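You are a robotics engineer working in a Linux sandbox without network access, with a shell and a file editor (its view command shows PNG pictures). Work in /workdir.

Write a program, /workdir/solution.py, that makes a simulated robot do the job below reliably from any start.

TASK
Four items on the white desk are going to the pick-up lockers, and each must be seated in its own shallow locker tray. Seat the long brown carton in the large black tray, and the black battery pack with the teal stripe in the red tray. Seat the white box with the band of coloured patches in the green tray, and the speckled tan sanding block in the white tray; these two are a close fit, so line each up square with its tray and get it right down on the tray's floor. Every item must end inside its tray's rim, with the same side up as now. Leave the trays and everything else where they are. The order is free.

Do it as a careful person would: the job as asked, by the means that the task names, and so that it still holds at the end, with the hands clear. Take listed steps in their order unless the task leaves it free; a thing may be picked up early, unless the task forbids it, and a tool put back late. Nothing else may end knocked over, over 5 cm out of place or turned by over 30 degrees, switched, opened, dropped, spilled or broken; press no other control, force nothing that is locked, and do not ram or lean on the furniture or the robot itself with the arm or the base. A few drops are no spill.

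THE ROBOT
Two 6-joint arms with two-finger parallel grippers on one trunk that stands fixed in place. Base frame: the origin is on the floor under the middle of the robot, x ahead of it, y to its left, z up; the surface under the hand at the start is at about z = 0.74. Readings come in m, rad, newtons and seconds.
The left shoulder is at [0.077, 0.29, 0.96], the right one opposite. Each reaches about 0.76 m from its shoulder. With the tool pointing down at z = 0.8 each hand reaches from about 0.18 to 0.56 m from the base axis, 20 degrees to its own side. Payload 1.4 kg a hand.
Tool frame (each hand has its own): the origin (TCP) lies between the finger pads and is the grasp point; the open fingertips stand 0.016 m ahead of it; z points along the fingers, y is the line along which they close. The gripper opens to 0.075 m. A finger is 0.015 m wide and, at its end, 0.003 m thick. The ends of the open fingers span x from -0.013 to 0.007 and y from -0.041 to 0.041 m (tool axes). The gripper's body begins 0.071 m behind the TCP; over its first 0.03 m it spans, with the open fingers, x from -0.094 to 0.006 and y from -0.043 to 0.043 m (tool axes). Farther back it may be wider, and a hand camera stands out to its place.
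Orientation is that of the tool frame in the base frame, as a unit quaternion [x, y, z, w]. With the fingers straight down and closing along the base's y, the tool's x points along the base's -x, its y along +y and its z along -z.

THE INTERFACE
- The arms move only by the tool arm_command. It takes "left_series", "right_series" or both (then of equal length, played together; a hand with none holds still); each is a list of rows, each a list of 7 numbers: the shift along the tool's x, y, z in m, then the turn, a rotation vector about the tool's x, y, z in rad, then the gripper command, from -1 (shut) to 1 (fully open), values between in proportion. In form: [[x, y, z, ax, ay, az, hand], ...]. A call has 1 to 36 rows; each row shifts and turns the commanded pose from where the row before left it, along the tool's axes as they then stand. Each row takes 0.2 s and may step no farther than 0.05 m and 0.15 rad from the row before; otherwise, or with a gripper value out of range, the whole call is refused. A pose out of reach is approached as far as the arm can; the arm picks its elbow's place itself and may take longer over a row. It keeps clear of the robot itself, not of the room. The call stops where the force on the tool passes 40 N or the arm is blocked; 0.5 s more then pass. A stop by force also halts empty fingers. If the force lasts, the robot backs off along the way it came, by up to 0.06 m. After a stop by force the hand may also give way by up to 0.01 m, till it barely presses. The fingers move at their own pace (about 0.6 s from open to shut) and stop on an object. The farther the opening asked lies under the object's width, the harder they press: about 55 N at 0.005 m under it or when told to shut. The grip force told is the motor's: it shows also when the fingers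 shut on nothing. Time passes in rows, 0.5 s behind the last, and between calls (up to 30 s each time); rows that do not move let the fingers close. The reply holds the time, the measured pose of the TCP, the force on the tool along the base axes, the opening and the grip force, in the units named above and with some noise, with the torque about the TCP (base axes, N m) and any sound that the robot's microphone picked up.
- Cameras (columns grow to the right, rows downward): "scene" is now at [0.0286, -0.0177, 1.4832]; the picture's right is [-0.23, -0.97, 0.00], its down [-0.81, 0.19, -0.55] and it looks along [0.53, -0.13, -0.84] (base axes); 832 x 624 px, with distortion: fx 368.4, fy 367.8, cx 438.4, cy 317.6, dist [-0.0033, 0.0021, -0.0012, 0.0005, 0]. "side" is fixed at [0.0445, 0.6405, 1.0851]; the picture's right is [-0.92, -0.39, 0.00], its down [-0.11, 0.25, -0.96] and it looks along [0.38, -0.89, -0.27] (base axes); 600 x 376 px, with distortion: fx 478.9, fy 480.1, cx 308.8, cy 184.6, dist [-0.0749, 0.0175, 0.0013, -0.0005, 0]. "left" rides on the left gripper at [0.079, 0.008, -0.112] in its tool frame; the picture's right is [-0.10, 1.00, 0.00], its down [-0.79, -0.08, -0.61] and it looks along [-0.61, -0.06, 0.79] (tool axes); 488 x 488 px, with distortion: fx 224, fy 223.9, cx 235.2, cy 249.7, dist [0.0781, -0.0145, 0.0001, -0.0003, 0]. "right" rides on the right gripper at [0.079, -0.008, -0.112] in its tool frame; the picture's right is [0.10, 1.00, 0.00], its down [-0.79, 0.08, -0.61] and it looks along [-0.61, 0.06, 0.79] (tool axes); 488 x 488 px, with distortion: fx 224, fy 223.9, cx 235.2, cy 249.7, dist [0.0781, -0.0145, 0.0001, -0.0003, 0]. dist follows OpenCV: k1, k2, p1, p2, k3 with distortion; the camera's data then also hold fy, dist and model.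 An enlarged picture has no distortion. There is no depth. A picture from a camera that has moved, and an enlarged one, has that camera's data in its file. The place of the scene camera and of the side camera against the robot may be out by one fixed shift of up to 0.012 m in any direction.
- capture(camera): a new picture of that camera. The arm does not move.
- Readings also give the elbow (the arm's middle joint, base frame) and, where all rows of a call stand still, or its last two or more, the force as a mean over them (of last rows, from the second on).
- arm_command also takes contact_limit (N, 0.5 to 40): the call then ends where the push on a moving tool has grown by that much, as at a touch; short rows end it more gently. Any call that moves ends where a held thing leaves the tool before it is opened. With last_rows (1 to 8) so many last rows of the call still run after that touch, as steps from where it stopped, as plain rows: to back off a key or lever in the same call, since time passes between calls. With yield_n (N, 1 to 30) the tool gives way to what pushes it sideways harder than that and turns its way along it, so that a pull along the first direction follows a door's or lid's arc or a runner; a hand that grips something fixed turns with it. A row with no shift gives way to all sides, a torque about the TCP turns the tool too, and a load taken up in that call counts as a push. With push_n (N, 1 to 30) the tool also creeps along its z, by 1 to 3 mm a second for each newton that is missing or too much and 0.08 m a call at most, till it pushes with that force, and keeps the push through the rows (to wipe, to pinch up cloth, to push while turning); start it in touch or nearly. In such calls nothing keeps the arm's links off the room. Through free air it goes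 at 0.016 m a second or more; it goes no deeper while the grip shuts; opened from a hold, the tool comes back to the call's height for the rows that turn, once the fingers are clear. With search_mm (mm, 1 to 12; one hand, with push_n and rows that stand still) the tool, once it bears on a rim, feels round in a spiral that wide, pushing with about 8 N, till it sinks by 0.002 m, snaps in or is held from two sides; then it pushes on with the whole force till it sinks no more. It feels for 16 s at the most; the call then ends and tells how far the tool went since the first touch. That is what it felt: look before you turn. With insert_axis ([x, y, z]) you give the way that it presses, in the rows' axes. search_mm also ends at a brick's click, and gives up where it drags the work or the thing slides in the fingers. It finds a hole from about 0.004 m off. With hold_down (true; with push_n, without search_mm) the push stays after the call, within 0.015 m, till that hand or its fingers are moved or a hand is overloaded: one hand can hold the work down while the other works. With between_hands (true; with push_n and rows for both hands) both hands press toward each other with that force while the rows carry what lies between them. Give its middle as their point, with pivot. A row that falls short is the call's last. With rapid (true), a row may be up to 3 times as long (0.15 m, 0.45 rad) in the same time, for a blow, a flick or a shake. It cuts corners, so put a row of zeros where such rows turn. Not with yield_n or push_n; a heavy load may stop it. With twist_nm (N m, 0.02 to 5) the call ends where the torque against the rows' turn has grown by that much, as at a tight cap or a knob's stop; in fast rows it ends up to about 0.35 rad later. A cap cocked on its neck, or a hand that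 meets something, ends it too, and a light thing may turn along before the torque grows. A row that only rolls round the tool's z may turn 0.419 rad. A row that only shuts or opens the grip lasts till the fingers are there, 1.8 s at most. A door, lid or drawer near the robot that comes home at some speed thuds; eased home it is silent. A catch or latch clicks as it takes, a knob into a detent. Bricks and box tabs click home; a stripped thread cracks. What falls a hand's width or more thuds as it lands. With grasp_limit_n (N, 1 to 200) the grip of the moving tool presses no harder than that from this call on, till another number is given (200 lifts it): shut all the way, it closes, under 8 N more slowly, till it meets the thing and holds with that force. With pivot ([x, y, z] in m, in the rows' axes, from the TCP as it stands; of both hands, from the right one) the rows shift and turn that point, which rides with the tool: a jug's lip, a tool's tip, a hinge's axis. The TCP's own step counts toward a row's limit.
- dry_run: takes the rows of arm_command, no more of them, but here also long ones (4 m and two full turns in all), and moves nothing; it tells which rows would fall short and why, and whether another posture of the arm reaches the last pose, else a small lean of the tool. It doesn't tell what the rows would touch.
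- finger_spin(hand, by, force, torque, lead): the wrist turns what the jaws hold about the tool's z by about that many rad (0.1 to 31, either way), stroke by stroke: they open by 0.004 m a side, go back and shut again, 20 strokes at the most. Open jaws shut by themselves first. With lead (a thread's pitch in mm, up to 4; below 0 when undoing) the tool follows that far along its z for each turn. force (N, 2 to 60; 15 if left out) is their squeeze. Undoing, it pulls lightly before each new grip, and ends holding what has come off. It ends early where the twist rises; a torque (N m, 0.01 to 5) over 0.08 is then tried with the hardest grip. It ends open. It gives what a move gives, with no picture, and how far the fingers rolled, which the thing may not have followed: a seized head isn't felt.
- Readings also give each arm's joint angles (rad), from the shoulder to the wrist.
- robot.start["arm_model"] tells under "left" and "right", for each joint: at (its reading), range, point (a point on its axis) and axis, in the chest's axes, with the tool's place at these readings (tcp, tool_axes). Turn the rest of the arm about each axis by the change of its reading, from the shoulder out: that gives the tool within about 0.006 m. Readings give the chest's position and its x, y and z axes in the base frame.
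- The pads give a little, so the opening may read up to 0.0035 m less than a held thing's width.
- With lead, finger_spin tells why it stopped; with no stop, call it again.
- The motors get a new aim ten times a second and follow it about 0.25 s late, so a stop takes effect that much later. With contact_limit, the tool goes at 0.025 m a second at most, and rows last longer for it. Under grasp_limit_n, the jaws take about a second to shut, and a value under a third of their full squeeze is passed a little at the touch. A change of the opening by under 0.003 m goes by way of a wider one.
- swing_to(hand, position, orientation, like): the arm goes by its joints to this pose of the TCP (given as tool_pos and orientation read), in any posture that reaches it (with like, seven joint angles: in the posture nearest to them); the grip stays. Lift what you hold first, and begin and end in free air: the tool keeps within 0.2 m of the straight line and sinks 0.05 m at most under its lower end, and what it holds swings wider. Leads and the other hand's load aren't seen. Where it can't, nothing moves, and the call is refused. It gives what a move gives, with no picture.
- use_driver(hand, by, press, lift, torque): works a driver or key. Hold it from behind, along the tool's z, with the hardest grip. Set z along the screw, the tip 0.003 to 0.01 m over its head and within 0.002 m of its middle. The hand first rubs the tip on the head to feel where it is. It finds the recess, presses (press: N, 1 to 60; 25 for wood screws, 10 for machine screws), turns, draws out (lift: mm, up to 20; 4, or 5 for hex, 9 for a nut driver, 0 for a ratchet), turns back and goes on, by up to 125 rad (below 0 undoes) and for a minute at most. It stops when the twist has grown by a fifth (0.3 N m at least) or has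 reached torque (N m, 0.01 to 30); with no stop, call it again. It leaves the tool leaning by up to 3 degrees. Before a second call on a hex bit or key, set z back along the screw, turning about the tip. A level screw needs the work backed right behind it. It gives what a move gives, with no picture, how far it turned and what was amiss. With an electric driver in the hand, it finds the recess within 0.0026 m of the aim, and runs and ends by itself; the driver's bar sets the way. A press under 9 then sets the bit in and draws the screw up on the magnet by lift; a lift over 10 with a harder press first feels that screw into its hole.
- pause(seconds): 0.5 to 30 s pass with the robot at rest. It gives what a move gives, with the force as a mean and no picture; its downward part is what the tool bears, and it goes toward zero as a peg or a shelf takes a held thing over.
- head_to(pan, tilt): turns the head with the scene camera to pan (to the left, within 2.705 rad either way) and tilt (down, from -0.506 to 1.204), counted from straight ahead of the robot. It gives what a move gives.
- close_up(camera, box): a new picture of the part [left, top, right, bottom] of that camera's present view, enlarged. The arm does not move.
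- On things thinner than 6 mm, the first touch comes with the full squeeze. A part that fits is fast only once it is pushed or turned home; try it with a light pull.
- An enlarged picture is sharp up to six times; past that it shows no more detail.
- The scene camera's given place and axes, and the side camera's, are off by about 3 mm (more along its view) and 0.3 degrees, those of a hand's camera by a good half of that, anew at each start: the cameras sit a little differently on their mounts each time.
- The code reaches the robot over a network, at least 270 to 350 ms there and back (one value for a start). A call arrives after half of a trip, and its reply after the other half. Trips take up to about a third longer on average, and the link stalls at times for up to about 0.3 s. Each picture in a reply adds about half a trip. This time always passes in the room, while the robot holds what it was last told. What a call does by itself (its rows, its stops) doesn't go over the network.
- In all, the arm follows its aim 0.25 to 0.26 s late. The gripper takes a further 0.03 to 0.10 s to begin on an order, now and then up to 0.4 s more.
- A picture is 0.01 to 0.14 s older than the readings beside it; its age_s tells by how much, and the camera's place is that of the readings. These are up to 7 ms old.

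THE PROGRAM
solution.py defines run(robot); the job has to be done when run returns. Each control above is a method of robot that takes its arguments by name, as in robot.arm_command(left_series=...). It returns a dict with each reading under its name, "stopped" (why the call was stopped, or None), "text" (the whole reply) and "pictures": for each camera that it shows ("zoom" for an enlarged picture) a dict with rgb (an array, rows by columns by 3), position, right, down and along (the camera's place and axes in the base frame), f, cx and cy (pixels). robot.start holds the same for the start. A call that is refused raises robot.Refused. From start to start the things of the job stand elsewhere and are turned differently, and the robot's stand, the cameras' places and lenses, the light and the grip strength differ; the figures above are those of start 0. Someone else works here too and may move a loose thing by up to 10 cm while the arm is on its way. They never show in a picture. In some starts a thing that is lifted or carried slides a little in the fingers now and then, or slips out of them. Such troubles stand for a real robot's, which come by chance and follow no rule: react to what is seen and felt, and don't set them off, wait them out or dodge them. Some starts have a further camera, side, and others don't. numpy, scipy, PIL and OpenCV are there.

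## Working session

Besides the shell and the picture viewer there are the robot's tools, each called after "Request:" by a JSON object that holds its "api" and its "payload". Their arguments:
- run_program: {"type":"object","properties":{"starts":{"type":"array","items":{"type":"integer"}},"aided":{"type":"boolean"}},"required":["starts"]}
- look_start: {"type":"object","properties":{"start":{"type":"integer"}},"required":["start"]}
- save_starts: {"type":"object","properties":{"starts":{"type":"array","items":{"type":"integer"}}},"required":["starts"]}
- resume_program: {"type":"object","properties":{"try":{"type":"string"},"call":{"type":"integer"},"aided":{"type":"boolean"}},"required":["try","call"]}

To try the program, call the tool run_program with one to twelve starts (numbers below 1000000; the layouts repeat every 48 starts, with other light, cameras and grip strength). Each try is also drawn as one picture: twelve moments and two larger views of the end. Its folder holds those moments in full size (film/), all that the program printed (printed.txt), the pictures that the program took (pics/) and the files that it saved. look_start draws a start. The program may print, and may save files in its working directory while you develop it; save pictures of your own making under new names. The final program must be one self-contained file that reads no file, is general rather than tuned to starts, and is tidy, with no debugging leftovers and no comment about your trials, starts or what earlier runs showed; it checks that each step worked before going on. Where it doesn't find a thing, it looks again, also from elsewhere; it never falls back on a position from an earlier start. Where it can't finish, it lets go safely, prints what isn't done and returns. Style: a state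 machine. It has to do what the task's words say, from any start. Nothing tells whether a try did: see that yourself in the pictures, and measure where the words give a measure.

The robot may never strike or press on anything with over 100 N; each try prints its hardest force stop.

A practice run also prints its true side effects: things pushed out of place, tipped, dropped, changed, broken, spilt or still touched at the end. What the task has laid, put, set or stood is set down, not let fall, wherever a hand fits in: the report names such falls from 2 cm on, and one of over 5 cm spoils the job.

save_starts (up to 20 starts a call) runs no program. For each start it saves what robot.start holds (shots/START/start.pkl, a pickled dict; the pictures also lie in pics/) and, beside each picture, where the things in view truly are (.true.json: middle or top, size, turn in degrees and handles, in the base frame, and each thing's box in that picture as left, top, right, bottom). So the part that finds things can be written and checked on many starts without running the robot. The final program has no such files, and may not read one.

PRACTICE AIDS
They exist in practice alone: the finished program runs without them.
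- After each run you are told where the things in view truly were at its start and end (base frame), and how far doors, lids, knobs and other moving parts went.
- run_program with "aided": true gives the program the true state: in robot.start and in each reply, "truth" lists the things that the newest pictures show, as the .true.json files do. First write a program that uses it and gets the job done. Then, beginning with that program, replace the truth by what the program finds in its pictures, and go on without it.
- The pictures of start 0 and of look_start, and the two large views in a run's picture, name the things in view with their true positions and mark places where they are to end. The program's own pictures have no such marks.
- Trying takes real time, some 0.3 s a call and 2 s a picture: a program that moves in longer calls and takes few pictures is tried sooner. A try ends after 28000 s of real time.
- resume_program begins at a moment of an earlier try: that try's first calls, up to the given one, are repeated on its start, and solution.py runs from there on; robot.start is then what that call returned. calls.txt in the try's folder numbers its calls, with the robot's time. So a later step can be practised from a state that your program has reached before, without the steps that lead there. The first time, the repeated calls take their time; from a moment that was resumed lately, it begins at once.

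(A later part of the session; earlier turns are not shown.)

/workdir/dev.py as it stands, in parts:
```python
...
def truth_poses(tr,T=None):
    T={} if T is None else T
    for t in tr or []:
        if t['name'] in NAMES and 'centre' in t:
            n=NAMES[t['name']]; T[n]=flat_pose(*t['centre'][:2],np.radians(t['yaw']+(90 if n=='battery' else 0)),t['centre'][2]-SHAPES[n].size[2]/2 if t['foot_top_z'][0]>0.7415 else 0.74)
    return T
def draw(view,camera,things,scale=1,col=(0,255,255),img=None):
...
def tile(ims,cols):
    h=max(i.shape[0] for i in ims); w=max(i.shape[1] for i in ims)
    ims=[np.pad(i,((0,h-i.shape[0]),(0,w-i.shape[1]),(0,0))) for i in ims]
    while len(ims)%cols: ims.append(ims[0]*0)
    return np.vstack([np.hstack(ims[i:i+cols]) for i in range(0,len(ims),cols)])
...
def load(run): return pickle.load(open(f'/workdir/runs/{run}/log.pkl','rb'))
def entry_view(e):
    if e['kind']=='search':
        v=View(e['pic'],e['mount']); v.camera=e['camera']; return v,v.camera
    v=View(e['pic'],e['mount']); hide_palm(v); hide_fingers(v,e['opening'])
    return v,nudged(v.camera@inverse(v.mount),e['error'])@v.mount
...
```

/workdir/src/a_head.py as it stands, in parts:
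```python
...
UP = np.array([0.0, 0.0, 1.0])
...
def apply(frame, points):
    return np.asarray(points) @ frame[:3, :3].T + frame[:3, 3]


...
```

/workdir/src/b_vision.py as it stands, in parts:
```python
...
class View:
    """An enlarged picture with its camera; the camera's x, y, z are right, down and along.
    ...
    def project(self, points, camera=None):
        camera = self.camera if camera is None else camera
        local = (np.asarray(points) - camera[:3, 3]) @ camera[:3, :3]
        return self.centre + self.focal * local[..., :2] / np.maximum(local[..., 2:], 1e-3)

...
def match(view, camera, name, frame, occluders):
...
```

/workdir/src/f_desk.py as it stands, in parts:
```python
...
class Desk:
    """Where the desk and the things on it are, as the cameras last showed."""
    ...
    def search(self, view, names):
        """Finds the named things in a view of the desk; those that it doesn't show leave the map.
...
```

```bash
cd /workdir && cat src/c_survey.py src/z_dev.py; cat p1.py p3.py p4.py rs2.py sv.py st.py
```

```text
# ---------------------------------------------------------------- finding things from the head camera

class TopView:
    """A level square of the room, seen from above and turned by any angle."""
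    MIDDLE = np.array([0.52, -0.05])
    CELL = 0.002
    SIZE = 400

    def __init__(self, view, z):
        ticks = (np.arange(self.SIZE) - self.SIZE / 2) * self.CELL
        x, y = np.meshgrid(ticks + self.MIDDLE[0], ticks + self.MIDDLE[1])
        self.points = np.stack([x, y, np.full_like(x, z)], axis=-1)
        self.pixels = view.project(self.points)
        self.rgb = sample(cv2.GaussianBlur(view.rgb, (0, 0), 1.0), self.pixels)

    def turned(self, image, yaw):
        half = self.SIZE / 2
        matrix = cv2.getRotationMatrix2D((half, half), np.degrees(yaw), 1.0)
        return cv2.warpAffine(image, matrix, (self.SIZE, self.SIZE), borderMode=cv2.BORDER_REPLICATE)

    def place(self, column, row, yaw):
        cells = np.array([column - self.SIZE / 2, row - self.SIZE / 2, 0])
        return self.MIDDLE + (rot(UP * yaw) @ cells)[:2] * self.CELL


def find_desk_corner(view):
    """The desk's near left corner, where the edge between its pale top and the dark floor ends."""
    top = TopView(view, DESK_Z)
    light = cv2.blur(top.rgb.min(axis=2), (3, 3))
    light = light / (light + 80)
    step = np.array([[-1, 0, 0, 0, 0, 0, 1]], np.float32)
    front = cv2.blur(cv2.filter2D(light, -1, step), (1, 200), anchor=(0, 199))
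    edge = np.maximum(cv2.filter2D(light, -1, -step.T), 0)
    left = cv2.blur(edge, (120, 1), anchor=(0, 0))
    ends = cv2.blur(edge, (25, 1), anchor=(0, 0)) - cv2.blur(edge, (25, 1), anchor=(24, 0))
    paler = cv2.blur(light, (150, 100), anchor=(0, 99)) - cv2.blur(light, (110, 15), anchor=(0, 0))
    score = left * np.maximum(ends, 0) * np.maximum(paler, 0) * np.sqrt(np.maximum(front, 0))
    score *= top.points[..., 1] > -0.1
    _, best, _, (column, row) = cv2.minMaxLoc(cv2.GaussianBlur(score, (0, 0), 2))
    return top.place(column, row, 0.0) if best > 0.0005 else None


class OutlineFinder:
    """Searches the whole desk for the outline and colour of a thing that stands flat on it."""
    YAWS = np.radians(np.arange(-90, 90, 4.0))
    KERNEL = np.array([[0.25, -0.25, -0.5, 0, 0.5, 0.25, -0.25]], np.float32)

    def __init__(self, view, inset):
        self.view, self.inset = view, inset
        self.levels = {}

    def level(self, z):
        """The top view at this height and, for each yaw, its edges across x and across y.
        Glare counts as a faint edge, since it may hide one."""
        if z not in self.levels:
            top, edges = TopView(self.view, z), []
            faint = 1.5 * sample(self.view.glare, top.pixels)
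            for yaw in self.YAWS:
                image, least = top.turned(top.rgb, yaw), top.turned(faint, yaw)
                slopes = (cv2.filter2D(cv2.blur(image, (1, 7)), -1, self.KERNEL),
                          cv2.filter2D(cv2.blur(image, (7, 1)), -1, self.KERNEL.T))
                sizes = [np.maximum(cv2.transform(np.abs(slope), np.full((1, 3), 1 / 3)), least) for slope in slopes]
                edges.append([(255 * size / (size + 4)).astype(np.uint8) for size in sizes])
            self.levels[z] = top, edges
        return self.levels[z]

    def candidates(self, name, count, taken, occupied):
        """The likeliest poses.  taken marks pixels that belong to something else, occupied lists such places."""
        view, size, is_item = self.view, SHAPES[name].size, name in TRAY_OF
        (_, foot_edges), (top, top_edges) = self.level(DESK_Z), self.level(DESK_Z + size[2])
        colour = sample(np.maximum(view.colour(name), view.glare * (is_item and name in PALE)) * (taken == 0), top.pixels)
        side_colour = sample(view.side_colour(name), TopView(view, DESK_Z + 0.6 * size[2]).pixels)
        allowed = (self.inset(top.points) > 0).astype(np.float32)
        for place in occupied:
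            allowed[np.linalg.norm(top.points[..., :2] - place, axis=-1) < 0.045] = 0
        halves = [int(round(side / 2 / top.CELL)) for side in size[:2]]
        cells = np.arange(top.SIZE, dtype=np.float32) - top.SIZE / 2
        ranked = []
        for yaw, upper, lower in zip(self.YAWS, top_edges, foot_edges):
            eye = rot(-UP * yaw)[:2, :2] @ (view.camera[:2, 3] - top.MIDDLE) / top.CELL
            outline, outline_length, sides, sides_length = 0, 0, 0, 1e-3
            for axis in (0, 1):
                span = 2 * halves[1 - axis] - 7
                lines = [cv2.blur(image.astype(np.float32), (1, span) if axis == 0 else (span, 1))
                         for image in (upper[axis], lower[axis], top.turned(side_colour, yaw))]
                for sign in (-1, 1):
                    faces_eye = np.expand_dims(sign * (eye[axis] - cells) > halves[axis] + 40, axis).astype(np.float32)
                    upper_line, lower_line, side = (np.roll(line, -sign * halves[axis], 1 - axis) for line in lines)
                    outline, outline_length = outline + upper_line + lower_line * faces_eye, outline_length + faces_eye + 1
                    sides, sides_length = sides + side * faces_eye, sides_length + faces_eye
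            fill = cv2.blur(top.turned(colour, yaw), (2 * halves[0] - 3, 2 * halves[1] - 3))
            if is_item:
                fill = np.minimum(fill, 0.25 + sides / sides_length)
            score = outline / outline_length * np.minimum(1, 1.3 * fill) * top.turned(allowed, yaw)
            for _ in range(3):
                _, best, _, (column, row) = cv2.minMaxLoc(score)
                ranked.append((best, *top.place(column, row, yaw), yaw))
                cv2.circle(score, (column, row), 8, 0, -1)
        chosen = []
        for _, x, y, yaw in sorted(ranked, reverse=True):
            if all(np.hypot(x - cx, y - cy) > 0.008 or abs(fold(yaw - cyaw)) > 0.2 for cx, cy, cyaw in chosen):
                chosen.append((x, y, yaw))
        return [flat_pose(*candidate) for candidate in chosen[:count]]


# ---- development hooks (not part of the final program)
import pickle, time, traceback
np.set_printoptions(precision=1, suppress=True, linewidth=200)
NAMES={'small carton':'carton','battery pack':'battery','box of colour swatches':'white box','sanding block':'sanding block','scrap tray':'black tray','reject tray':'red tray','pass tray':'green tray','bearing tray':'white tray'}
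_OUT=open('out.txt','w'); _LOG=[]; _S={'t':0,'calls':0,'truth':None,'pic':None}
def _P(*a): print(*a,file=_OUT); _OUT.flush()
def _fmt(e): return f'{e[:3]*1000}mm {np.degrees(e[3:])}d'
class _Spy:
    def __init__(s,r): s._r=r; s.start=r.start; s.Refused=r.Refused
    def __getattr__(s,n):
        f=getattr(s._r,n)
        def g(**k):
            try: r=f(**k)
            except s._r.Refused as e: _P('   REFUSED',n,e); raise
            _S['calls']+=1; _S['t']=r.get('t',_S['t'])
            if r.get('stopped'): _P('   STOPPED',_S['calls'],r['stopped'],r['text'][:300])
            for key in r:
                if 'reach' in key or 'short' in key or 'sound' in key or 'heard' in key: _P('   KEY',_S['calls'],key,r[key])
            if n=='close_up': _S['pic']=r['pictures']['zoom']; _S['truth']=r.get('truth')
            return r
        return g
def _state(name):
    f=getattr(Job,name)
    def g(self):
        if name!='carry': _P(f'[{_S["calls"]} t={_S["t"]:.0f}] {name}',self.move.name if self.move and name not in('survey','choose') else '')
        t0=time.process_time(); r=f(self); m=self.move
        if name in('choose','approach') and m is not None and r is not None and r.__name__ in('approach','descend'):
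            z=m.hold[:3,2]; sk=np.degrees(min(gap(m.pick,m.hold)[1],gap(END_FOR_END@m.pick,m.hold)[1]))
            _P(f'   plan {m.name} {m.arm.side} lean {np.degrees(np.arctan2(z[0],-z[2])):.0f} along {m.hold[0,3]*1000:.0f} z {m.hold[2,3]*1000:.0f} skew {sk:.0f} spare {m.arm.solve(self.desk.things[m.name]@m.pick)[1]*1000:.0f} cost {m.cost:.1f}','' if m.spot is None else f'relay {m.spot[:2,3]*1000}')
        if name=='grasp': _P('   width',m.arm.opening,m.arm.reply[m.arm.side+'_grip_force'])
        if name=='survey': _P('   seated',sorted(self.seated),'unseen',self.unseen(),'hard',self.hard_to_see)
        return r
    g.__name__=name; setattr(Job,name,g)
for _n in 'survey search_by_hand choose approach descend grasp lift route carry back_off align seek_tray tuck_in lower release inspect put_back set_down_here withdraw recover'.split(): _state(_n)
_locate=Desk.locate_hand
def _locate_spy(self,view,expected,deviation,held):
    r=_locate(self,view,expected,deviation,held); _S['fits']=r.fits; _S['q']=r.quality; return r
Desk.locate_hand=_locate_spy
_look=Job.look
def _look_spy(self,arm,focus=None):
    before=dict(things=dict(self.desk.things),error=arm.error.copy(),hold=self.hold,last_seen=arm.last_seen,hard=set(self.hard_to_see))
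    r=_look(self,arm,focus); n=self.move.name if self.move else None
    _LOG.append(dict(kind='look',call=_S['calls'],side=arm.side,pic=_S['pic'],truth=_S['truth'],before=before,things=dict(self.desk.things),error=arm.error.copy(),hold=self.hold,name=n,focus=focus,mount=arm.mount,opening=arm.opening,corner=self.desk.corner,reading=arm.reading))
    s=f'   look#{len(_LOG)-1} q={_S["q"]:.2f} err {_fmt(arm.error)} '+' '.join(f'{k[:2]}{k[-2:]}:{f.score:.2f}/{f.count:.0f}' for k,f in _S['fits'].items() if f.count>8)
    if r: s+=f' MISSING {r}'
    _P(s)
    s=f'      lag {offset(arm.command,arm.reading)[:3]*1000} F {arm.reply[arm.side+"_wrist_force"]} w {arm.opening}'
    if self.hold is not None: s+=f' hold {self.hold[:3,3]*1000} d {_fmt(offset(self.hold,before["hold"]))}'
    if n in self.desk.things and TRAY_OF[n] in self.desk.things:
        loc=inverse(self.desk.things[TRAY_OF[n]])@self.desk.things[n]
        if np.linalg.norm(loc[:2,3])<0.04:
            s+=f' | in tray {loc[:3,3]*1000} yaw {np.degrees(fold(yaw_of(loc))):.1f} h {(corners_of(n,loc)[:4,2]-TRAY_FLOOR)*1000}'
            T={NAMES.get(t['name']):t for t in _S['truth'] or [] if 'centre' in t}
            if n in T and TRAY_OF[n] in T:
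                tr=self.desk.things[TRAY_OF[n]]; c=np.array(T[n]['centre'])-T[TRAY_OF[n]]['centre']; c[2]=T[n]['centre'][2]-DESK_Z
                mine=apply(loc,UP*SHAPES[n].size[2]/2); s+=f' true-mine {(tr[:3,:3].T@c-mine)*1000}'
    _P(s); return r
Job.look=_look_spy
_search=Desk.search
def _search_spy(self,view,names):
    before=dict(self.things); _search(self,view,names)
    _LOG.append(dict(kind='search',call=_S['calls'],pic=_S['pic'],truth=_S['truth'],before=before,things=dict(self.things),corner=self.corner,names=list(names),camera=view.camera,mount=view.mount))
    _P(f'   search#{len(_LOG)-1}',' '.join(f'{k[:2]}{k[-2:]}:{match(view,view.camera,k,f,self.things).score:.2f}'+(f'(MOVED {gap(f,before[k])[0]*1000:.0f})' if k in before and gap(f,before[k])[0]>0.008 else '') for k,f in self.things.items()))
Desk.search=_search_spy
_follow=Arm.follow
def _follow_spy(self,path,**o):
    self.settle(); a=self.tool; K=self.kinematics; q0=K.solve(self.reading)[0]; c0=K.solve(self.command)[0]; _follow(self,path,**o); self.settle(); e=offset(self.tool,path[-1])
    _MOVES.append(dict(side=self.side,q0=q0,c0=c0,q1=K.solve(self.reading)[0],c1=K.solve(self.command)[0],path=self.solve(path)[0],held=self.grip<0,t=_S['t'],F=self.reply[self.side+"_wrist_force"]))
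    if VERBOSE: _P(f'        mv {len(path)} {offset(path[-1],a)[:3]*1000} miss {_fmt(e)} sag {np.degrees(self.sag)} F {self.reply[self.side+"_wrist_force"]}')
Arm.follow=_follow_spy
SABOTAGE=True; _done=set(); _align=Job.align
def align(self):
    r=_align(self); m=self.move
    if SABOTAGE and r.__name__ in('lower','tuck_in') and self.base and m.name not in _done:
        _done.add(m.name); rng=np.random.default_rng(int(_S['t']*10)); room=(np.array(SHAPES[self.base].size[:2])-SHAPES[m.name].size[:2])/2
        d=np.zeros(3); k=rng.integers(2); d[k]=(room[k]+rng.uniform(0.003,0.018))*rng.choice([-1,1]); d[2]=SHAPES[self.base].size[2]+0.004; yaw=rng.uniform(-15,15)
        _P('   SABOTAGE',d*1000,yaw); m.arm.steer(self.destination()@pose(d)@turned(yaw=yaw)@self.hold,0.003); m.arm.set_opening(FULL_OPENING); return self.recover
    return r
Job.align=align
VERBOSE=True; _MOVES=[]
def run(robot):
    try: Job(_Spy(robot)).run()
    except Exception: _P(traceback.format_exc()); print(traceback.format_exc()[-900:])
    finally:
        _P('END calls',_S['calls'],'t',_S['t'],'cpu',time.process_time()); pickle.dump(_LOG,open('log.pkl','wb')); pickle.dump(_MOVES,open('moves.pkl','wb'))
from dev import *
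import sys
class R: pass
for s in range(20):
    r=R(); r.start=pickle.load(open(f'shots/{s}/start.pkl','rb')); arms=[Arm(r,h) for h in('left','right')]
    T=shot_truth(s); d=Desk(); d.things=dict(T)
    nominal={0:(0,0),1:(.05,.05),2:(.05,.05),3:(.05,.1),4:(.05,0),5:(.1,0),6:(0,0),7:(.05,0),8:(.05,0),9:(.05,.05),10:(.05,0),11:(.1,.05),12:(.05,.05),13:(0,.05),14:(.05,.05),15:(0,0),16:(.05,.05),17:(.05,0),18:(0,0),19:(.05,0)}[s]
    d.corner=np.array([.242,.151])+nominal
    o=f'{s:2d} '; t0=time.time()
    for n in('white box','sanding block','carton','battery'):
        o+=n[-5:]+':'
        for leg in range(3):
            P=Planner(d,n); m=P.best_move(arms,arms,relay=leg==0)
            if m is None: o+=' NONE'; break
            z=m.hold[:3,2]; sk=np.degrees(min(gap(m.pick,m.hold)[1],gap(END_FOR_END@m.pick,m.hold)[1]))
            o+=f' {m.arm.side[0]}{np.degrees(np.arctan2(z[0],-z[2])):.0f}/{m.hold[0,3]*1000:.0f}/s{sk:.0f}/r{m.arm.solve(d.things[n]@m.pick)[1]*1000:.0f} c{m.cost:.0f}'
            if m.spot is None: d.things[n]=P.seatings(m.arm,m.hold[None])[1][0]; d.things[n]=flat_pose(*d.things[n][:2,3],yaw_of(d.things[n]),.744); break
            d.things[n]=m.spot; o+=' >'
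        o+=' | '
    print(o,f'{time.time()-t0:.0f}s',flush=True)
from dev import *
import sys
np.set_printoptions(precision=1)
class R: pass
run,i,n=sys.argv[1],int(sys.argv[2]),sys.argv[3]
L=load(run); e=L[i]
r=R(); r.start=pickle.load(open(f'shots/{int(run.split("start")[1])%48}/start.pkl','rb')); arms=[Arm(r,h) for h in('left','right')]
for a in arms:
    for x in L[:i]:
        if x['kind']=='look' and x['side']==a.side: a.error=x['error']
d=Desk(); d.corner=e['corner']; d.things=dict(e['things']); P=Planner(d,n)
print(d.things[n][:3,3]*1000,np.degrees(Rotation.from_matrix(d.things[n][:3,:3]).as_euler('xyz')),(corners_of(n,d.things[n])[:4,2]-DESK_Z)*1000)
for a in arms:
    pk=P.picks(a); st=P.seatings(a,P.holds); print(a.side,'picks',np.isfinite(pk[0]).sum(),pk[0].min(),'seats',np.isfinite(st[0]).sum(),'both',(pk[0]+st[0]).min())
    for m,g in P.direct_moves(a,pk,st)[:3]:
        tool=d.things[n]@m.pick; print('  ',m.cost,P.approach(a,tool) is not None,P.carry(a,m.hold,tool@inverse(m.hold),g) is not None)
m=P.best_move(arms,arms); print(m and (m.arm.side,m.cost,m.spot))
exec(open('p3.py').read().split('for a in arms:\n    pk')[0])
for a in arms:
    centres,axes=np.tile(np.eye(4),(2,len(P.holds),1,1,1)); centres[:,0,:3,3],axes[:,0,:3,:3]=P.holds[:,:3,3],P.holds[:,:3,:3]
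    o=centres@SKEWS[0]@axes; o=np.concatenate([o,END_FOR_END@o],axis=1); T=(d.things[n]@o).reshape(-1,4,4)
    j,sp=a.solve(T); ok=(sp>.003)&(a.kinematics.play(j)>.05); idx=np.flatnonzero(ok)
    ob=d.obstacles(*d.trays_under(n,d.things[n])); ap,ab=clearances(a,T[idx],FULL_OPENING,ob)
    k=list(ob).index(n); other=np.delete(ap,k,1); sc=np.minimum(other.min(1),3*ap[:,k]); print(a.side,len(idx))
    for b in np.argsort(-sc)[:4]: print('  hold',idx[b]//50,'skew',idx[b]%25,{kk:round(v*1000,1) for kk,v in zip(ob,ap[b]) if v<.012},ab[b]*1000)
# replay logged searches in sequence with the current source: python rs2.py run-glob [every]
from dev import *
import sys
from multiprocessing import Pool
cv2.setNumThreads(1)
np.set_printoptions(precision=0)
def one(job):
    r,i=job; e=load(r)[i]
    v,_=entry_view(e); D=Desk(); D.corner=e['corner']; D.things=dict(e['before']); t=time.process_time(); D.search(v,e['names']); t=time.process_time()-t
    T={NAMES[t['name']]:t for t in e['truth'] or [] if t['name'] in NAMES and 'centre' in t}
    ers={n:(apply(f,UP*SHAPES[n].size[2]/2)-T[n]['centre'])*1000 for n,f in D.things.items() if n in T}
    med=np.median(list(ers.values()),axis=0)*(1,1,0) if ers else 0
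    s=''
    for n in e['names']:
        if n not in D.things: s+=f' {n}:NONE'+('' if n in T else '(not in view)'); continue
        tilt=np.degrees(np.arccos(min(1,D.things[n][2,2]))); m=match(v,v.camera,n,D.things[n],D.things)
        if n in ers and (np.abs(ers[n]-med).max()>6 or tilt>3): s+=f' {n}:{m.score:.2f} {ers[n]-med} tilt {tilt:.0f}'
        elif n not in T and SHAPES[n].hollow==False: s+=f' {n}:{m.score:.2f}(no truth)'
    return f'{r}/{i} {t:.0f}s'+s if s else None
if __name__=='__main__':
    jobs=[]
    for d in sorted(glob.glob(f'runs/{sys.argv[1]}/log.pkl')):
        r=d.split('/')[1]; L=load(r)
        jobs+=[(r,i) for i,e in enumerate(L) if e['kind']=='search' and np.allclose(e['mount'],np.eye(4))][::int(sys.argv[2]) if len(sys.argv)>2 else 1]
    with Pool(2) as p:
        for o in p.imap(one,jobs):
            if o: print(o,flush=True)
    print(len(jobs),'searches')
# first-survey test on all logged head pictures: python sv.py [run-glob] [max views]
from dev import *
import sys
from multiprocessing import Pool
np.set_printoptions(precision=1)
def one(r):
    L=load(r); out=[]
    for i,e in enumerate(L[:int(sys.argv[2]) if len(sys.argv)>2 else 1]):
        if e['kind']!='search': break
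        T=truth_poses(e.get('truth'))
        for t in e.get('truth') or []:
            if 'top' in t and t['name'] in NAMES and NAMES[t['name']] not in T: T[NAMES[t['name']]]=flat_pose(*t['top'][:2],np.radians(t['yaw']))
        if len(T)<8 and os.path.exists(f"shots/{int(r.split('start')[1])%48}"): T={**shot_truth(int(r.split('start')[1])%48),**T} if int(r.split('start')[1])<48 else T
        v=View(e['pic']); D=Desk(); D.corner=find_desk_corner(v)
        if D.corner is None: out.append(f'{r}/{i} NO CORNER'); continue
        D.search(v,list(SHAPES)); s=f'{r}/{i}'.ljust(14)
        for n in SHAPES:
            if n not in D.things: s+=f' {n[:2]}{n[-2:]}:NONE'; continue
            m=match(v,v.camera,n,D.things[n],D.things); er=perr(D.things[n],T[n]) if n in T else np.zeros(4)
            s+=f' {n[:2]}{n[-2:]}:{m.score:.2f}'+(f'(c{m.colour:.1f})' if m.colour<.6 else '')+(f'BAD{er}' if np.abs(er[:2]).max()>22 or abs(er[3])>4 else '')
        out.append(s)
    return out
if __name__=='__main__':
    runs=[]; seen=set()
    for d in sorted(glob.glob(f'runs/{sys.argv[1]}_start*/log.pkl'),reverse=True):
        r=d.split('/')[1]
        if r[4:] not in seen: seen.add(r[4:]); runs.append(r)
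    with Pool(2) as p:
        for o in p.imap(one,runs): print('\n'.join(o),flush=True)
import sys,glob,re
for d in sorted(glob.glob(f'/workdir/runs/{sys.argv[1]}*/out.txt'),key=lambda p:int(re.search(r'start(\d+)',p).group(1))):
    o=[];L=open(d).read().split('\n')
    for l in L:
        m=re.match(r'\[(\d+) t=(\d+)\] (\w+)',l)
        if m:
            s=m.group(3)
            if s in('seek_tray','back_off','put_back','set_down_here','withdraw','recover','search_by_hand'): o.append(f'{s.upper()}@{m.group(1)}')
            if s=='align' and last=='lower': o.append(f'REALIGN@{m.group(1)}')
            last=s
        elif l.startswith('   plan') and last=='approach':
            w=l.split(); i=w.index('lean'); o.append(f'{w[i-2][-5:]}:{w[i-1][0]}{w[i+1]}/s{w[i+7]}/r{w[i+9]}/c{float(w[i+11]):.0f}'+('>' if 'relay' in l else ''))
        elif 'MISSING' in l: o.append(re.search(r'look#\d+',l).group(0)+l[l.index('MISSING')+7:])
        elif re.search('STOPPED|REFUSED|KEY|Traceback|SABOTAGE',l): o.append('!'+l.strip()[:60])
        elif 'MOVED' in l: o+=re.findall(r'\w+:[\d.]+\(MOVED \d+\)',l)
        elif l.startswith('END'): o.append(l[:30])
    q=[float(x) for x in re.findall(r' q=([\d.]+)','\n'.join(L))]
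    print(d.split('/')[-2],' '.join(o),f'qmin {min(q):.2f}' if q else '')
```

```bash
cd /workdir && export OMP_NUM_THREADS=1 OPENBLAS_NUM_THREADS=1; cat dev.py | head -60; python p3.py 014_start48 54 carton; python p3.py 014_start62 63 carton; python p4.py 014_start62 63 carton
```

```text
import glob, pickle, time, json, os
for f in sorted(glob.glob('/workdir/src/[a-y]_*.py')): exec(compile(open(f).read(),f,'exec'))
np.set_printoptions(precision=4,suppress=True,linewidth=200)
NAMES={'small carton':'carton','battery pack':'battery','box of colour swatches':'white box','sanding block':'sanding block','scrap tray':'black tray','reject tray':'red tray','pass tray':'green tray','bearing tray':'white tray'}
def truth_poses(tr,T=None):
    T={} if T is None else T
    for t in tr or []:
        if t['name'] in NAMES and 'centre' in t:
            n=NAMES[t['name']]; T[n]=flat_pose(*t['centre'][:2],np.radians(t['yaw']+(90 if n=='battery' else 0)),t['centre'][2]-SHAPES[n].size[2]/2 if t['foot_top_z'][0]>0.7415 else 0.74)
    return T
def draw(view,camera,things,scale=1,col=(0,255,255),img=None):
    im=cv2.resize(view.rgb[:,:,::-1].astype('uint8'),None,fx=scale,fy=scale,interpolation=cv2.INTER_CUBIC) if img is None else img
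    if img is None and view.hidden.any():
        cs,_=cv2.findContours(cv2.resize(view.hidden,None,fx=scale,fy=scale,interpolation=0),cv2.RETR_LIST,cv2.CHAIN_APPROX_SIMPLE); cv2.drawContours(im,cs,-1,(255,100,0),1)
    for n,f in things.items():
        P=Pieces(view,camera,{n:f},things)
        for p,t in zip(P.pixels,P.tangent):
            a,b=[tuple(np.rint(((p+s*t*0.4+0.5)*scale-0.5)*16).astype(int).tolist()) for s in(-1,1)]
            cv2.line(im,a,b,col,1,cv2.LINE_AA,4)
    return im
def tile(ims,cols):
    h=max(i.shape[0] for i in ims); w=max(i.shape[1] for i in ims)
    ims=[np.pad(i,((0,h-i.shape[0]),(0,w-i.shape[1]),(0,0))) for i in ims]
    while len(ims)%cols: ims.append(ims[0]*0)
    return np.vstack([np.hstack(ims[i:i+cols]) for i in range(0,len(ims),cols)])
def perr(a,b):
    return np.r_[(a[:3,3]-b[:3,3])*1000,np.degrees(fold(yaw_of(a)-yaw_of(b)))].round(1)
def shot_truth(s):
    T={}
    for f in glob.glob(f'/workdir/shots/{s}/pics/*.true.json'):
        tr=json.load(open(f))['things']; truth_poses(tr,T)
        for t in tr:
            if 'top' in t and t['name'] in NAMES and NAMES[t['name']] not in T: T[NAMES[t['name']]]=flat_pose(*t['top'][:2],np.radians(t['yaw']))
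    return T
def load(run): return pickle.load(open(f'/workdir/runs/{run}/log.pkl','rb'))
def entry_view(e):
    if e['kind']=='search':
        v=View(e['pic'],e['mount']); v.camera=e['camera']; return v,v.camera
    v=View(e['pic'],e['mount']); hide_palm(v); hide_fingers(v,e['opening'])
    return v,nudged(v.camera@inverse(v.mount),e['error'])@v.mount
def show(L,idx,cols=3,scale=1,gamma=0.75,out='v/a.png',overlay=True):
    ims=[]
    for i in idx:
        v,c=entry_view(L[i]); v.rgb=255*(v.rgb/255)**gamma; im=draw(v,c,L[i]['things'] if overlay else {},scale=scale); cv2.putText(im,str(i),(5,20),0,0.7,(0,0,255),2); ims.append(im)
    cv2.imwrite(out,tile(ims,cols))
[ 365.4 -301.   755.6] [-21.2  -0.1  11.3] [26.   5.  26.3  5.2]
left picks 235 10.395465677351424 seats 105 both 25.757516625278903
   25.757516625278903 False False
   26.073026793466966 False False
   26.98021776737103 False False
right picks 196 3.3697785687672783 seats 272 both 5.9863705796716475
   5.9863705796716475 True False
   6.236215944062569 True False
   6.331112319921591 True False
('left', np.float64(22.080675327005835), array([[ 0.9,  0.5,  0. ,  0.3],
       [-0.5,  0.9,  0. , -0.1],
       [ 0. ,  0. ,  1. ,  0.7],
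       [ 0. ,  0. ,  0. ,  1. ]]))
[ 491.3 -253.8  752.1] [-0.1 -7.1  1.5] [ 2.2  2.2 22.  21.9]
left picks 0 inf seats 153 both inf
   inf True True
   inf True True
   inf True True
right picks 0 inf seats 255 both inf
   inf False False
   inf False False
   inf False False
None
[ 491.3 -253.8  752.1] [-0.1 -7.1  1.5] [ 2.2  2.2 22.  21.9]
left 137
  hold 283 skew 18 {'carton': np.float64(0.6), 'tent': np.float64(0.8)} 15.77279329206782
  hold 262 skew 18 {'carton': np.float64(0.8), 'tent': np.float64(0.8)} 21.510054642093102
  hold 263 skew 18 {'carton': np.float64(0.8), 'tent': np.float64(0.8)} 27.46400690461126
  hold 243 skew 18 {'carton': np.float64(0.9), 'tent': np.float64(0.6)} 29.43323182662794
right 6627
  hold 248 skew 18 {'carton': np.float64(0.9), 'tent': np.float64(1.9)} 29.11752362791187
  hold 249 skew 18 {'carton': np.float64(0.9), 'tent': np.float64(1.9)} 35.07147589043002
  hold 266 skew 18 {'carton': np.float64(0.8), 'tent': np.float64(1.6)} 25.268884017961124
  hold 267 skew 18 {'carton': np.float64(0.8), 'tent': np.float64(1.6)} 31.22283628047928
```

```bash
cd /workdir && export OMP_NUM_THREADS=1 OPENBLAS_NUM_THREADS=1; time python rs2.py '014*'
```

```text
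014_start48/10 2s white box:0.77 [-1.  0.  2.] tilt 13
014_start48/32 2s sanding block:0.68 [0. 2. 0.] tilt 7
014_start48/54 3s carton:0.76 [ 0. -1.  1.] tilt 21
014_start48/68 3s carton:0.75 [ 1. -1.  1.] tilt 21 battery:NONE red tray:NONE(not in view)
014_start48/69 2s battery:0.44 [-293.  293.    9.] tilt 5 red tray:NONE(not in view)
014_start48/70 1s red tray:NONE(not in view)
014_start48/74 3s carton:0.76 [ 1. -1.  1.] tilt 21 battery:0.59 [ 2. -2. -2.] tilt 14
014_start48/75 2s battery:NONE red tray:NONE(not in view)
014_start48/76 2s battery:NONE red tray:NONE(not in view)
014_start48/95 2s carton:0.76 [ 1. -2. -1.] tilt 21
014_start48/108 2s carton:0.75 [ 2. -3. -2.] tilt 22
014_start50/17 2s white box:0.58 [ 1. -3. -7.] tilt 0
014_start50/40 2s sanding block:0.79 [-6. -1.  7.] tilt 10
014_start50/64 3s carton:0.73 [-1. -1.  1.] tilt 5
014_start50/65 1s black tray:NONE
014_start50/66 1s black tray:NONE
014_start50/72 2s carton:0.59 [ 0. -2. -3.] tilt 4 black tray:0.31 [ 43. -43.  -0.] tilt 0
014_start50/95 3s battery:0.78 [ 3. -0. -1.] tilt 13
014_start50/96 2s battery:0.44 [-367.   16.  -11.] tilt 0 red tray:NONE(not in view)
014_start50/97 1s red tray:NONE(not in view)
014_start50/108 4s battery:NONE red tray:NONE(not in view)
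014_start50/109 2s battery:0.45 [-356.  153.   -7.] tilt 0 black tray:0.36 [  1. -21.   0.] tilt 0 red tray:NONE(not in view)
014_start50/110 1s red tray:NONE(not in view)
014_start50/114 4s battery:0.77 [ 4. -0. -1.] tilt 13 black tray:0.37 [  0. -21.   0.] tilt 0
014_start50/115 1s red tray:NONE(not in view)
014_start50/116 1s red tray:NONE(not in view)
014_start50/118 4s battery:0.55 [-330.  108.    3.] tilt 3 white box:0.49 [416. 114.  -3.] tilt 0 black tray:0.37 [  1. -22.   0.] tilt 0 red tray:NONE(not in view) green tray:NONE(not in view)
014_start50/119 1s red tray:NONE(not in view) green tray:NONE(not in view)
014_start50/120 1s red tray:NONE(not in view) green tray:NONE(not in view)
014_start50/122 3s battery:0.57 [-329.  108.    3.] tilt 3 white box:NONE black tray:0.37 [  2. -21.   0.] tilt 0 red tray:NONE(not in view) green tray:NONE(not in view)
014_start50/123 2s white box:NONE red tray:NONE(not in view) green tray:NONE(not in view)
014_start50/124 2s white box:0.51 [416. 112.  -3.] tilt 0 red tray:NONE(not in view) green tray:NONE(not in view)
014_start50/135 4s battery:0.56 [-330.  108.    3.] tilt 3 white box:0.48 [416. 114.  -3.] tilt 0 black tray:0.33 [  0. -22.   0.] tilt 0 red tray:NONE(not in view) green tray:NONE(not in view)
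014_start50/136 1s red tray:NONE(not in view) green tray:NONE(not in view)
014_start50/137 1s red tray:NONE(not in view) green tray:NONE(not in view)
014_start50/142 4s battery:0.56 [-330.  106.    3.] tilt 3 white box:0.50 [417. 111.  -3.] tilt 0 red tray:NONE(not in view) green tray:NONE
014_start50/143 1s red tray:NONE(not in view) green tray:NONE
014_start50/144 1s red tray:NONE(not in view) green tray:NONE(not in view)
014_start50/146 4s battery:0.54 [-329.  107.    3.] tilt 3 white box:NONE red tray:NONE(not in view) green tray:NONE
014_start50/147 2s white box:NONE red tray:NONE(not in view) green tray:NONE
014_start50/148 2s white box:NONE red tray:NONE(not in view) green tray:NONE(not in view)
014_start52/11 2s white box:0.86 [-1. -0.  1.] tilt 7
014_start52/36 2s sanding block:0.67 [-0.  1.  2.] tilt 3
014_start52/58 2s carton:0.74 [-2. -1.  5.] tilt 7
014_start52/81 2s battery:0.72 [ 2. -0.  1.] tilt 9
014_start52/84 1s battery:0.56 [ 11.  -1. -10.] tilt 0
014_start52/89 2s battery:0.76 [ 1. -0.  1.] tilt 13
014_start62/0 5s white box:0.50 [-69.  75.  10.] tilt 11
014_start62/13 2s white box:0.72 [ 1.  0. -3.] tilt 14
014_start62/63 2s carton:0.74 [ 2. -1. -1.] tilt 7
014_start62/76 2s carton:0.75 [ 1. -1. -1.] tilt 7 battery:0.75 [ 2.  1. -1.] tilt 16
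014_start62/79 1s carton:0.75 [ 1. -0. -0.] tilt 7 battery:0.74 [ 1.  1. -1.] tilt 17
014_start62/90 1s carton:0.74 [ 1. -0. -1.] tilt 6
75 searches
real	1m15.402s
user	2m26.838s
sys	0m1.804s
```

```bash
cd /workdir && export OMP_NUM_THREADS=1 OPENBLAS_NUM_THREADS=1; cat > q1.py <<'E'
from dev import *
import sys
ims=[]
for spec in sys.argv[1:]:
    r,i=spec.split('/'); e=load(r)[int(i)]
    v,_=entry_view(e); D=Desk(); D.corner=e['corner']; D.things=dict(e['before']); D.search(v,e['names'])
    print(spec,{n:round(match(v,v.camera,n,f,D.things).certainty,2) for n,f in D.things.items()})
    ims.append(draw(v,v.camera,D.things))
cv2.imwrite('v/a.png',tile(ims,2 if len(ims)>1 else 1))
E
python q1.py 014_start62/0 014_start48/68; grep -n "search#" runs/014_start62/out.txt | head -4
```

```text
014_start62/0 {'green tray': 0.69, 'red tray': 0.62, 'black tray': 0.52, 'carton': 0.78, 'battery': 0.77, 'sanding block': 0.65, 'white tray': 0.64, 'white box': 0.5}
014_start48/68 {'carton': 0.75, 'sanding block': 0.63, 'white box': 0.79, 'green tray': 0.51, 'black tray': 0.42, 'white tray': 0.75}
4:   search#0 gray:0.69 reay:0.62 blay:0.52 caon:0.78 bary:0.77 sack:0.65 whay:0.64 whox:0.50
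16:   search#2 gray:0.69 reay:0.63 blay:0.52 caon:0.78 bary:0.77 sack:0.66 whay:0.63 whox:0.69(MOVED 99)
70:   search#13 reay:0.62 blay:0.50 caon:0.77 bary:0.77 sack:0.69 whay:0.63 whox:0.60
71:   search#14 reay:0.61 blay:0.52 caon:0.75 bary:0.76 sack:0.64 whay:0.59 whox:0.59 gray:0.64
```

View /workdir/v/a.png

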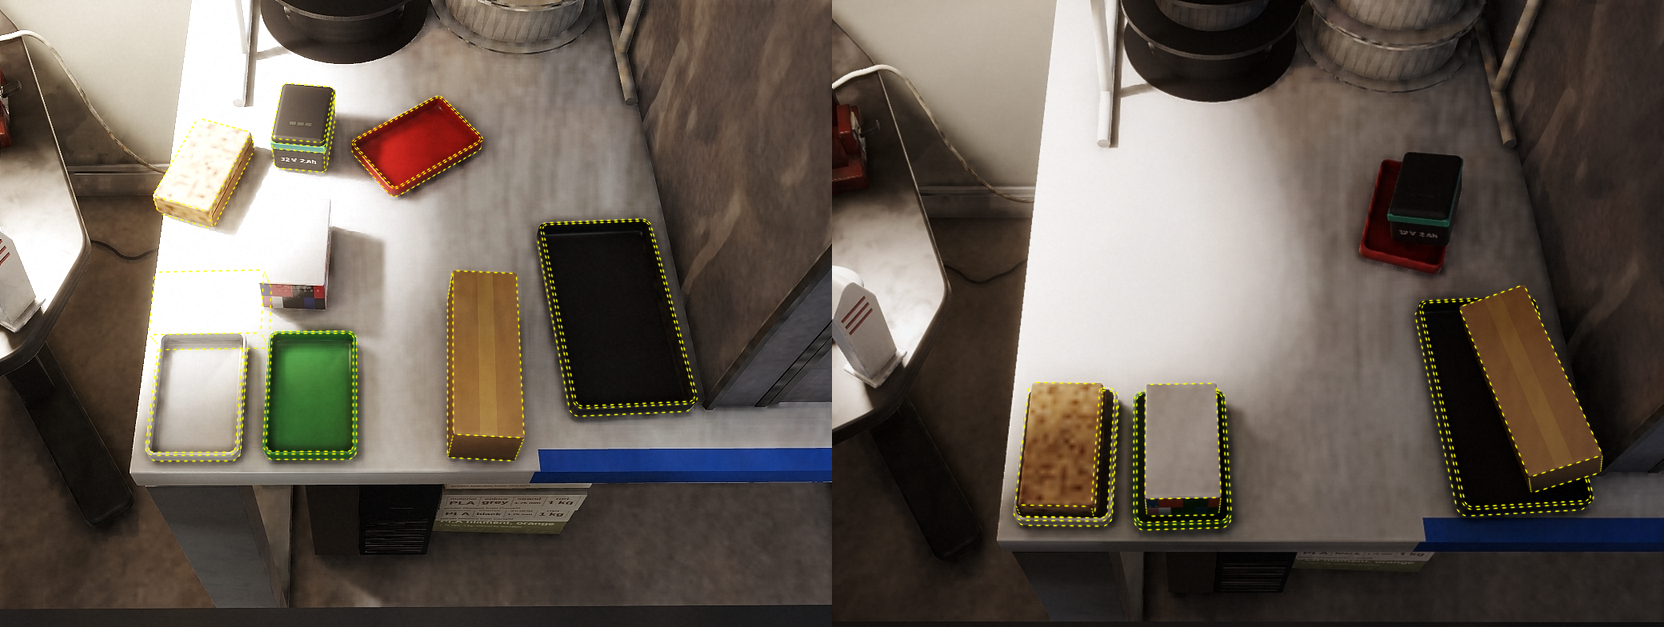

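```bash
cd /workdir && export OMP_NUM_THREADS=1 OPENBLAS_NUM_THREADS=1; cat > q2.py <<'E'
from dev import *
ims=[]; seen=set()
for d in sorted(glob.glob('runs/01*_start*/log.pkl')+glob.glob('runs/009_start*/log.pkl'),reverse=True):
    r=d.split('/')[1]
    if r[4:] in seen: continue
    seen.add(r[4:]); L=load(r); e=L[0]
    if e['kind']!='search': continue
    T=truth_poses(e['truth'])
    if 'white box' not in T: continue
    v=View(e['pic']); c=v.project(apply(T['white box'],UP*0.02)).astype(int)
    im=np.pad(v.rgb[:,:,::-1].astype('uint8'),((90,90),(90,90),(0,0)))[c[1]+10:c[1]+170,c[0]+10:c[0]+170]
    im=cv2.resize(im,None,fx=1.6,fy=1.6,interpolation=cv2.INTER_CUBIC); cv2.putText(im,r[9:],(3,15),0,.5,(0,0,255),1); ims.append(im)
cv2.imwrite('v/a.png',tile(ims,6))
E
python q2.py
```

```text
(no output)
```

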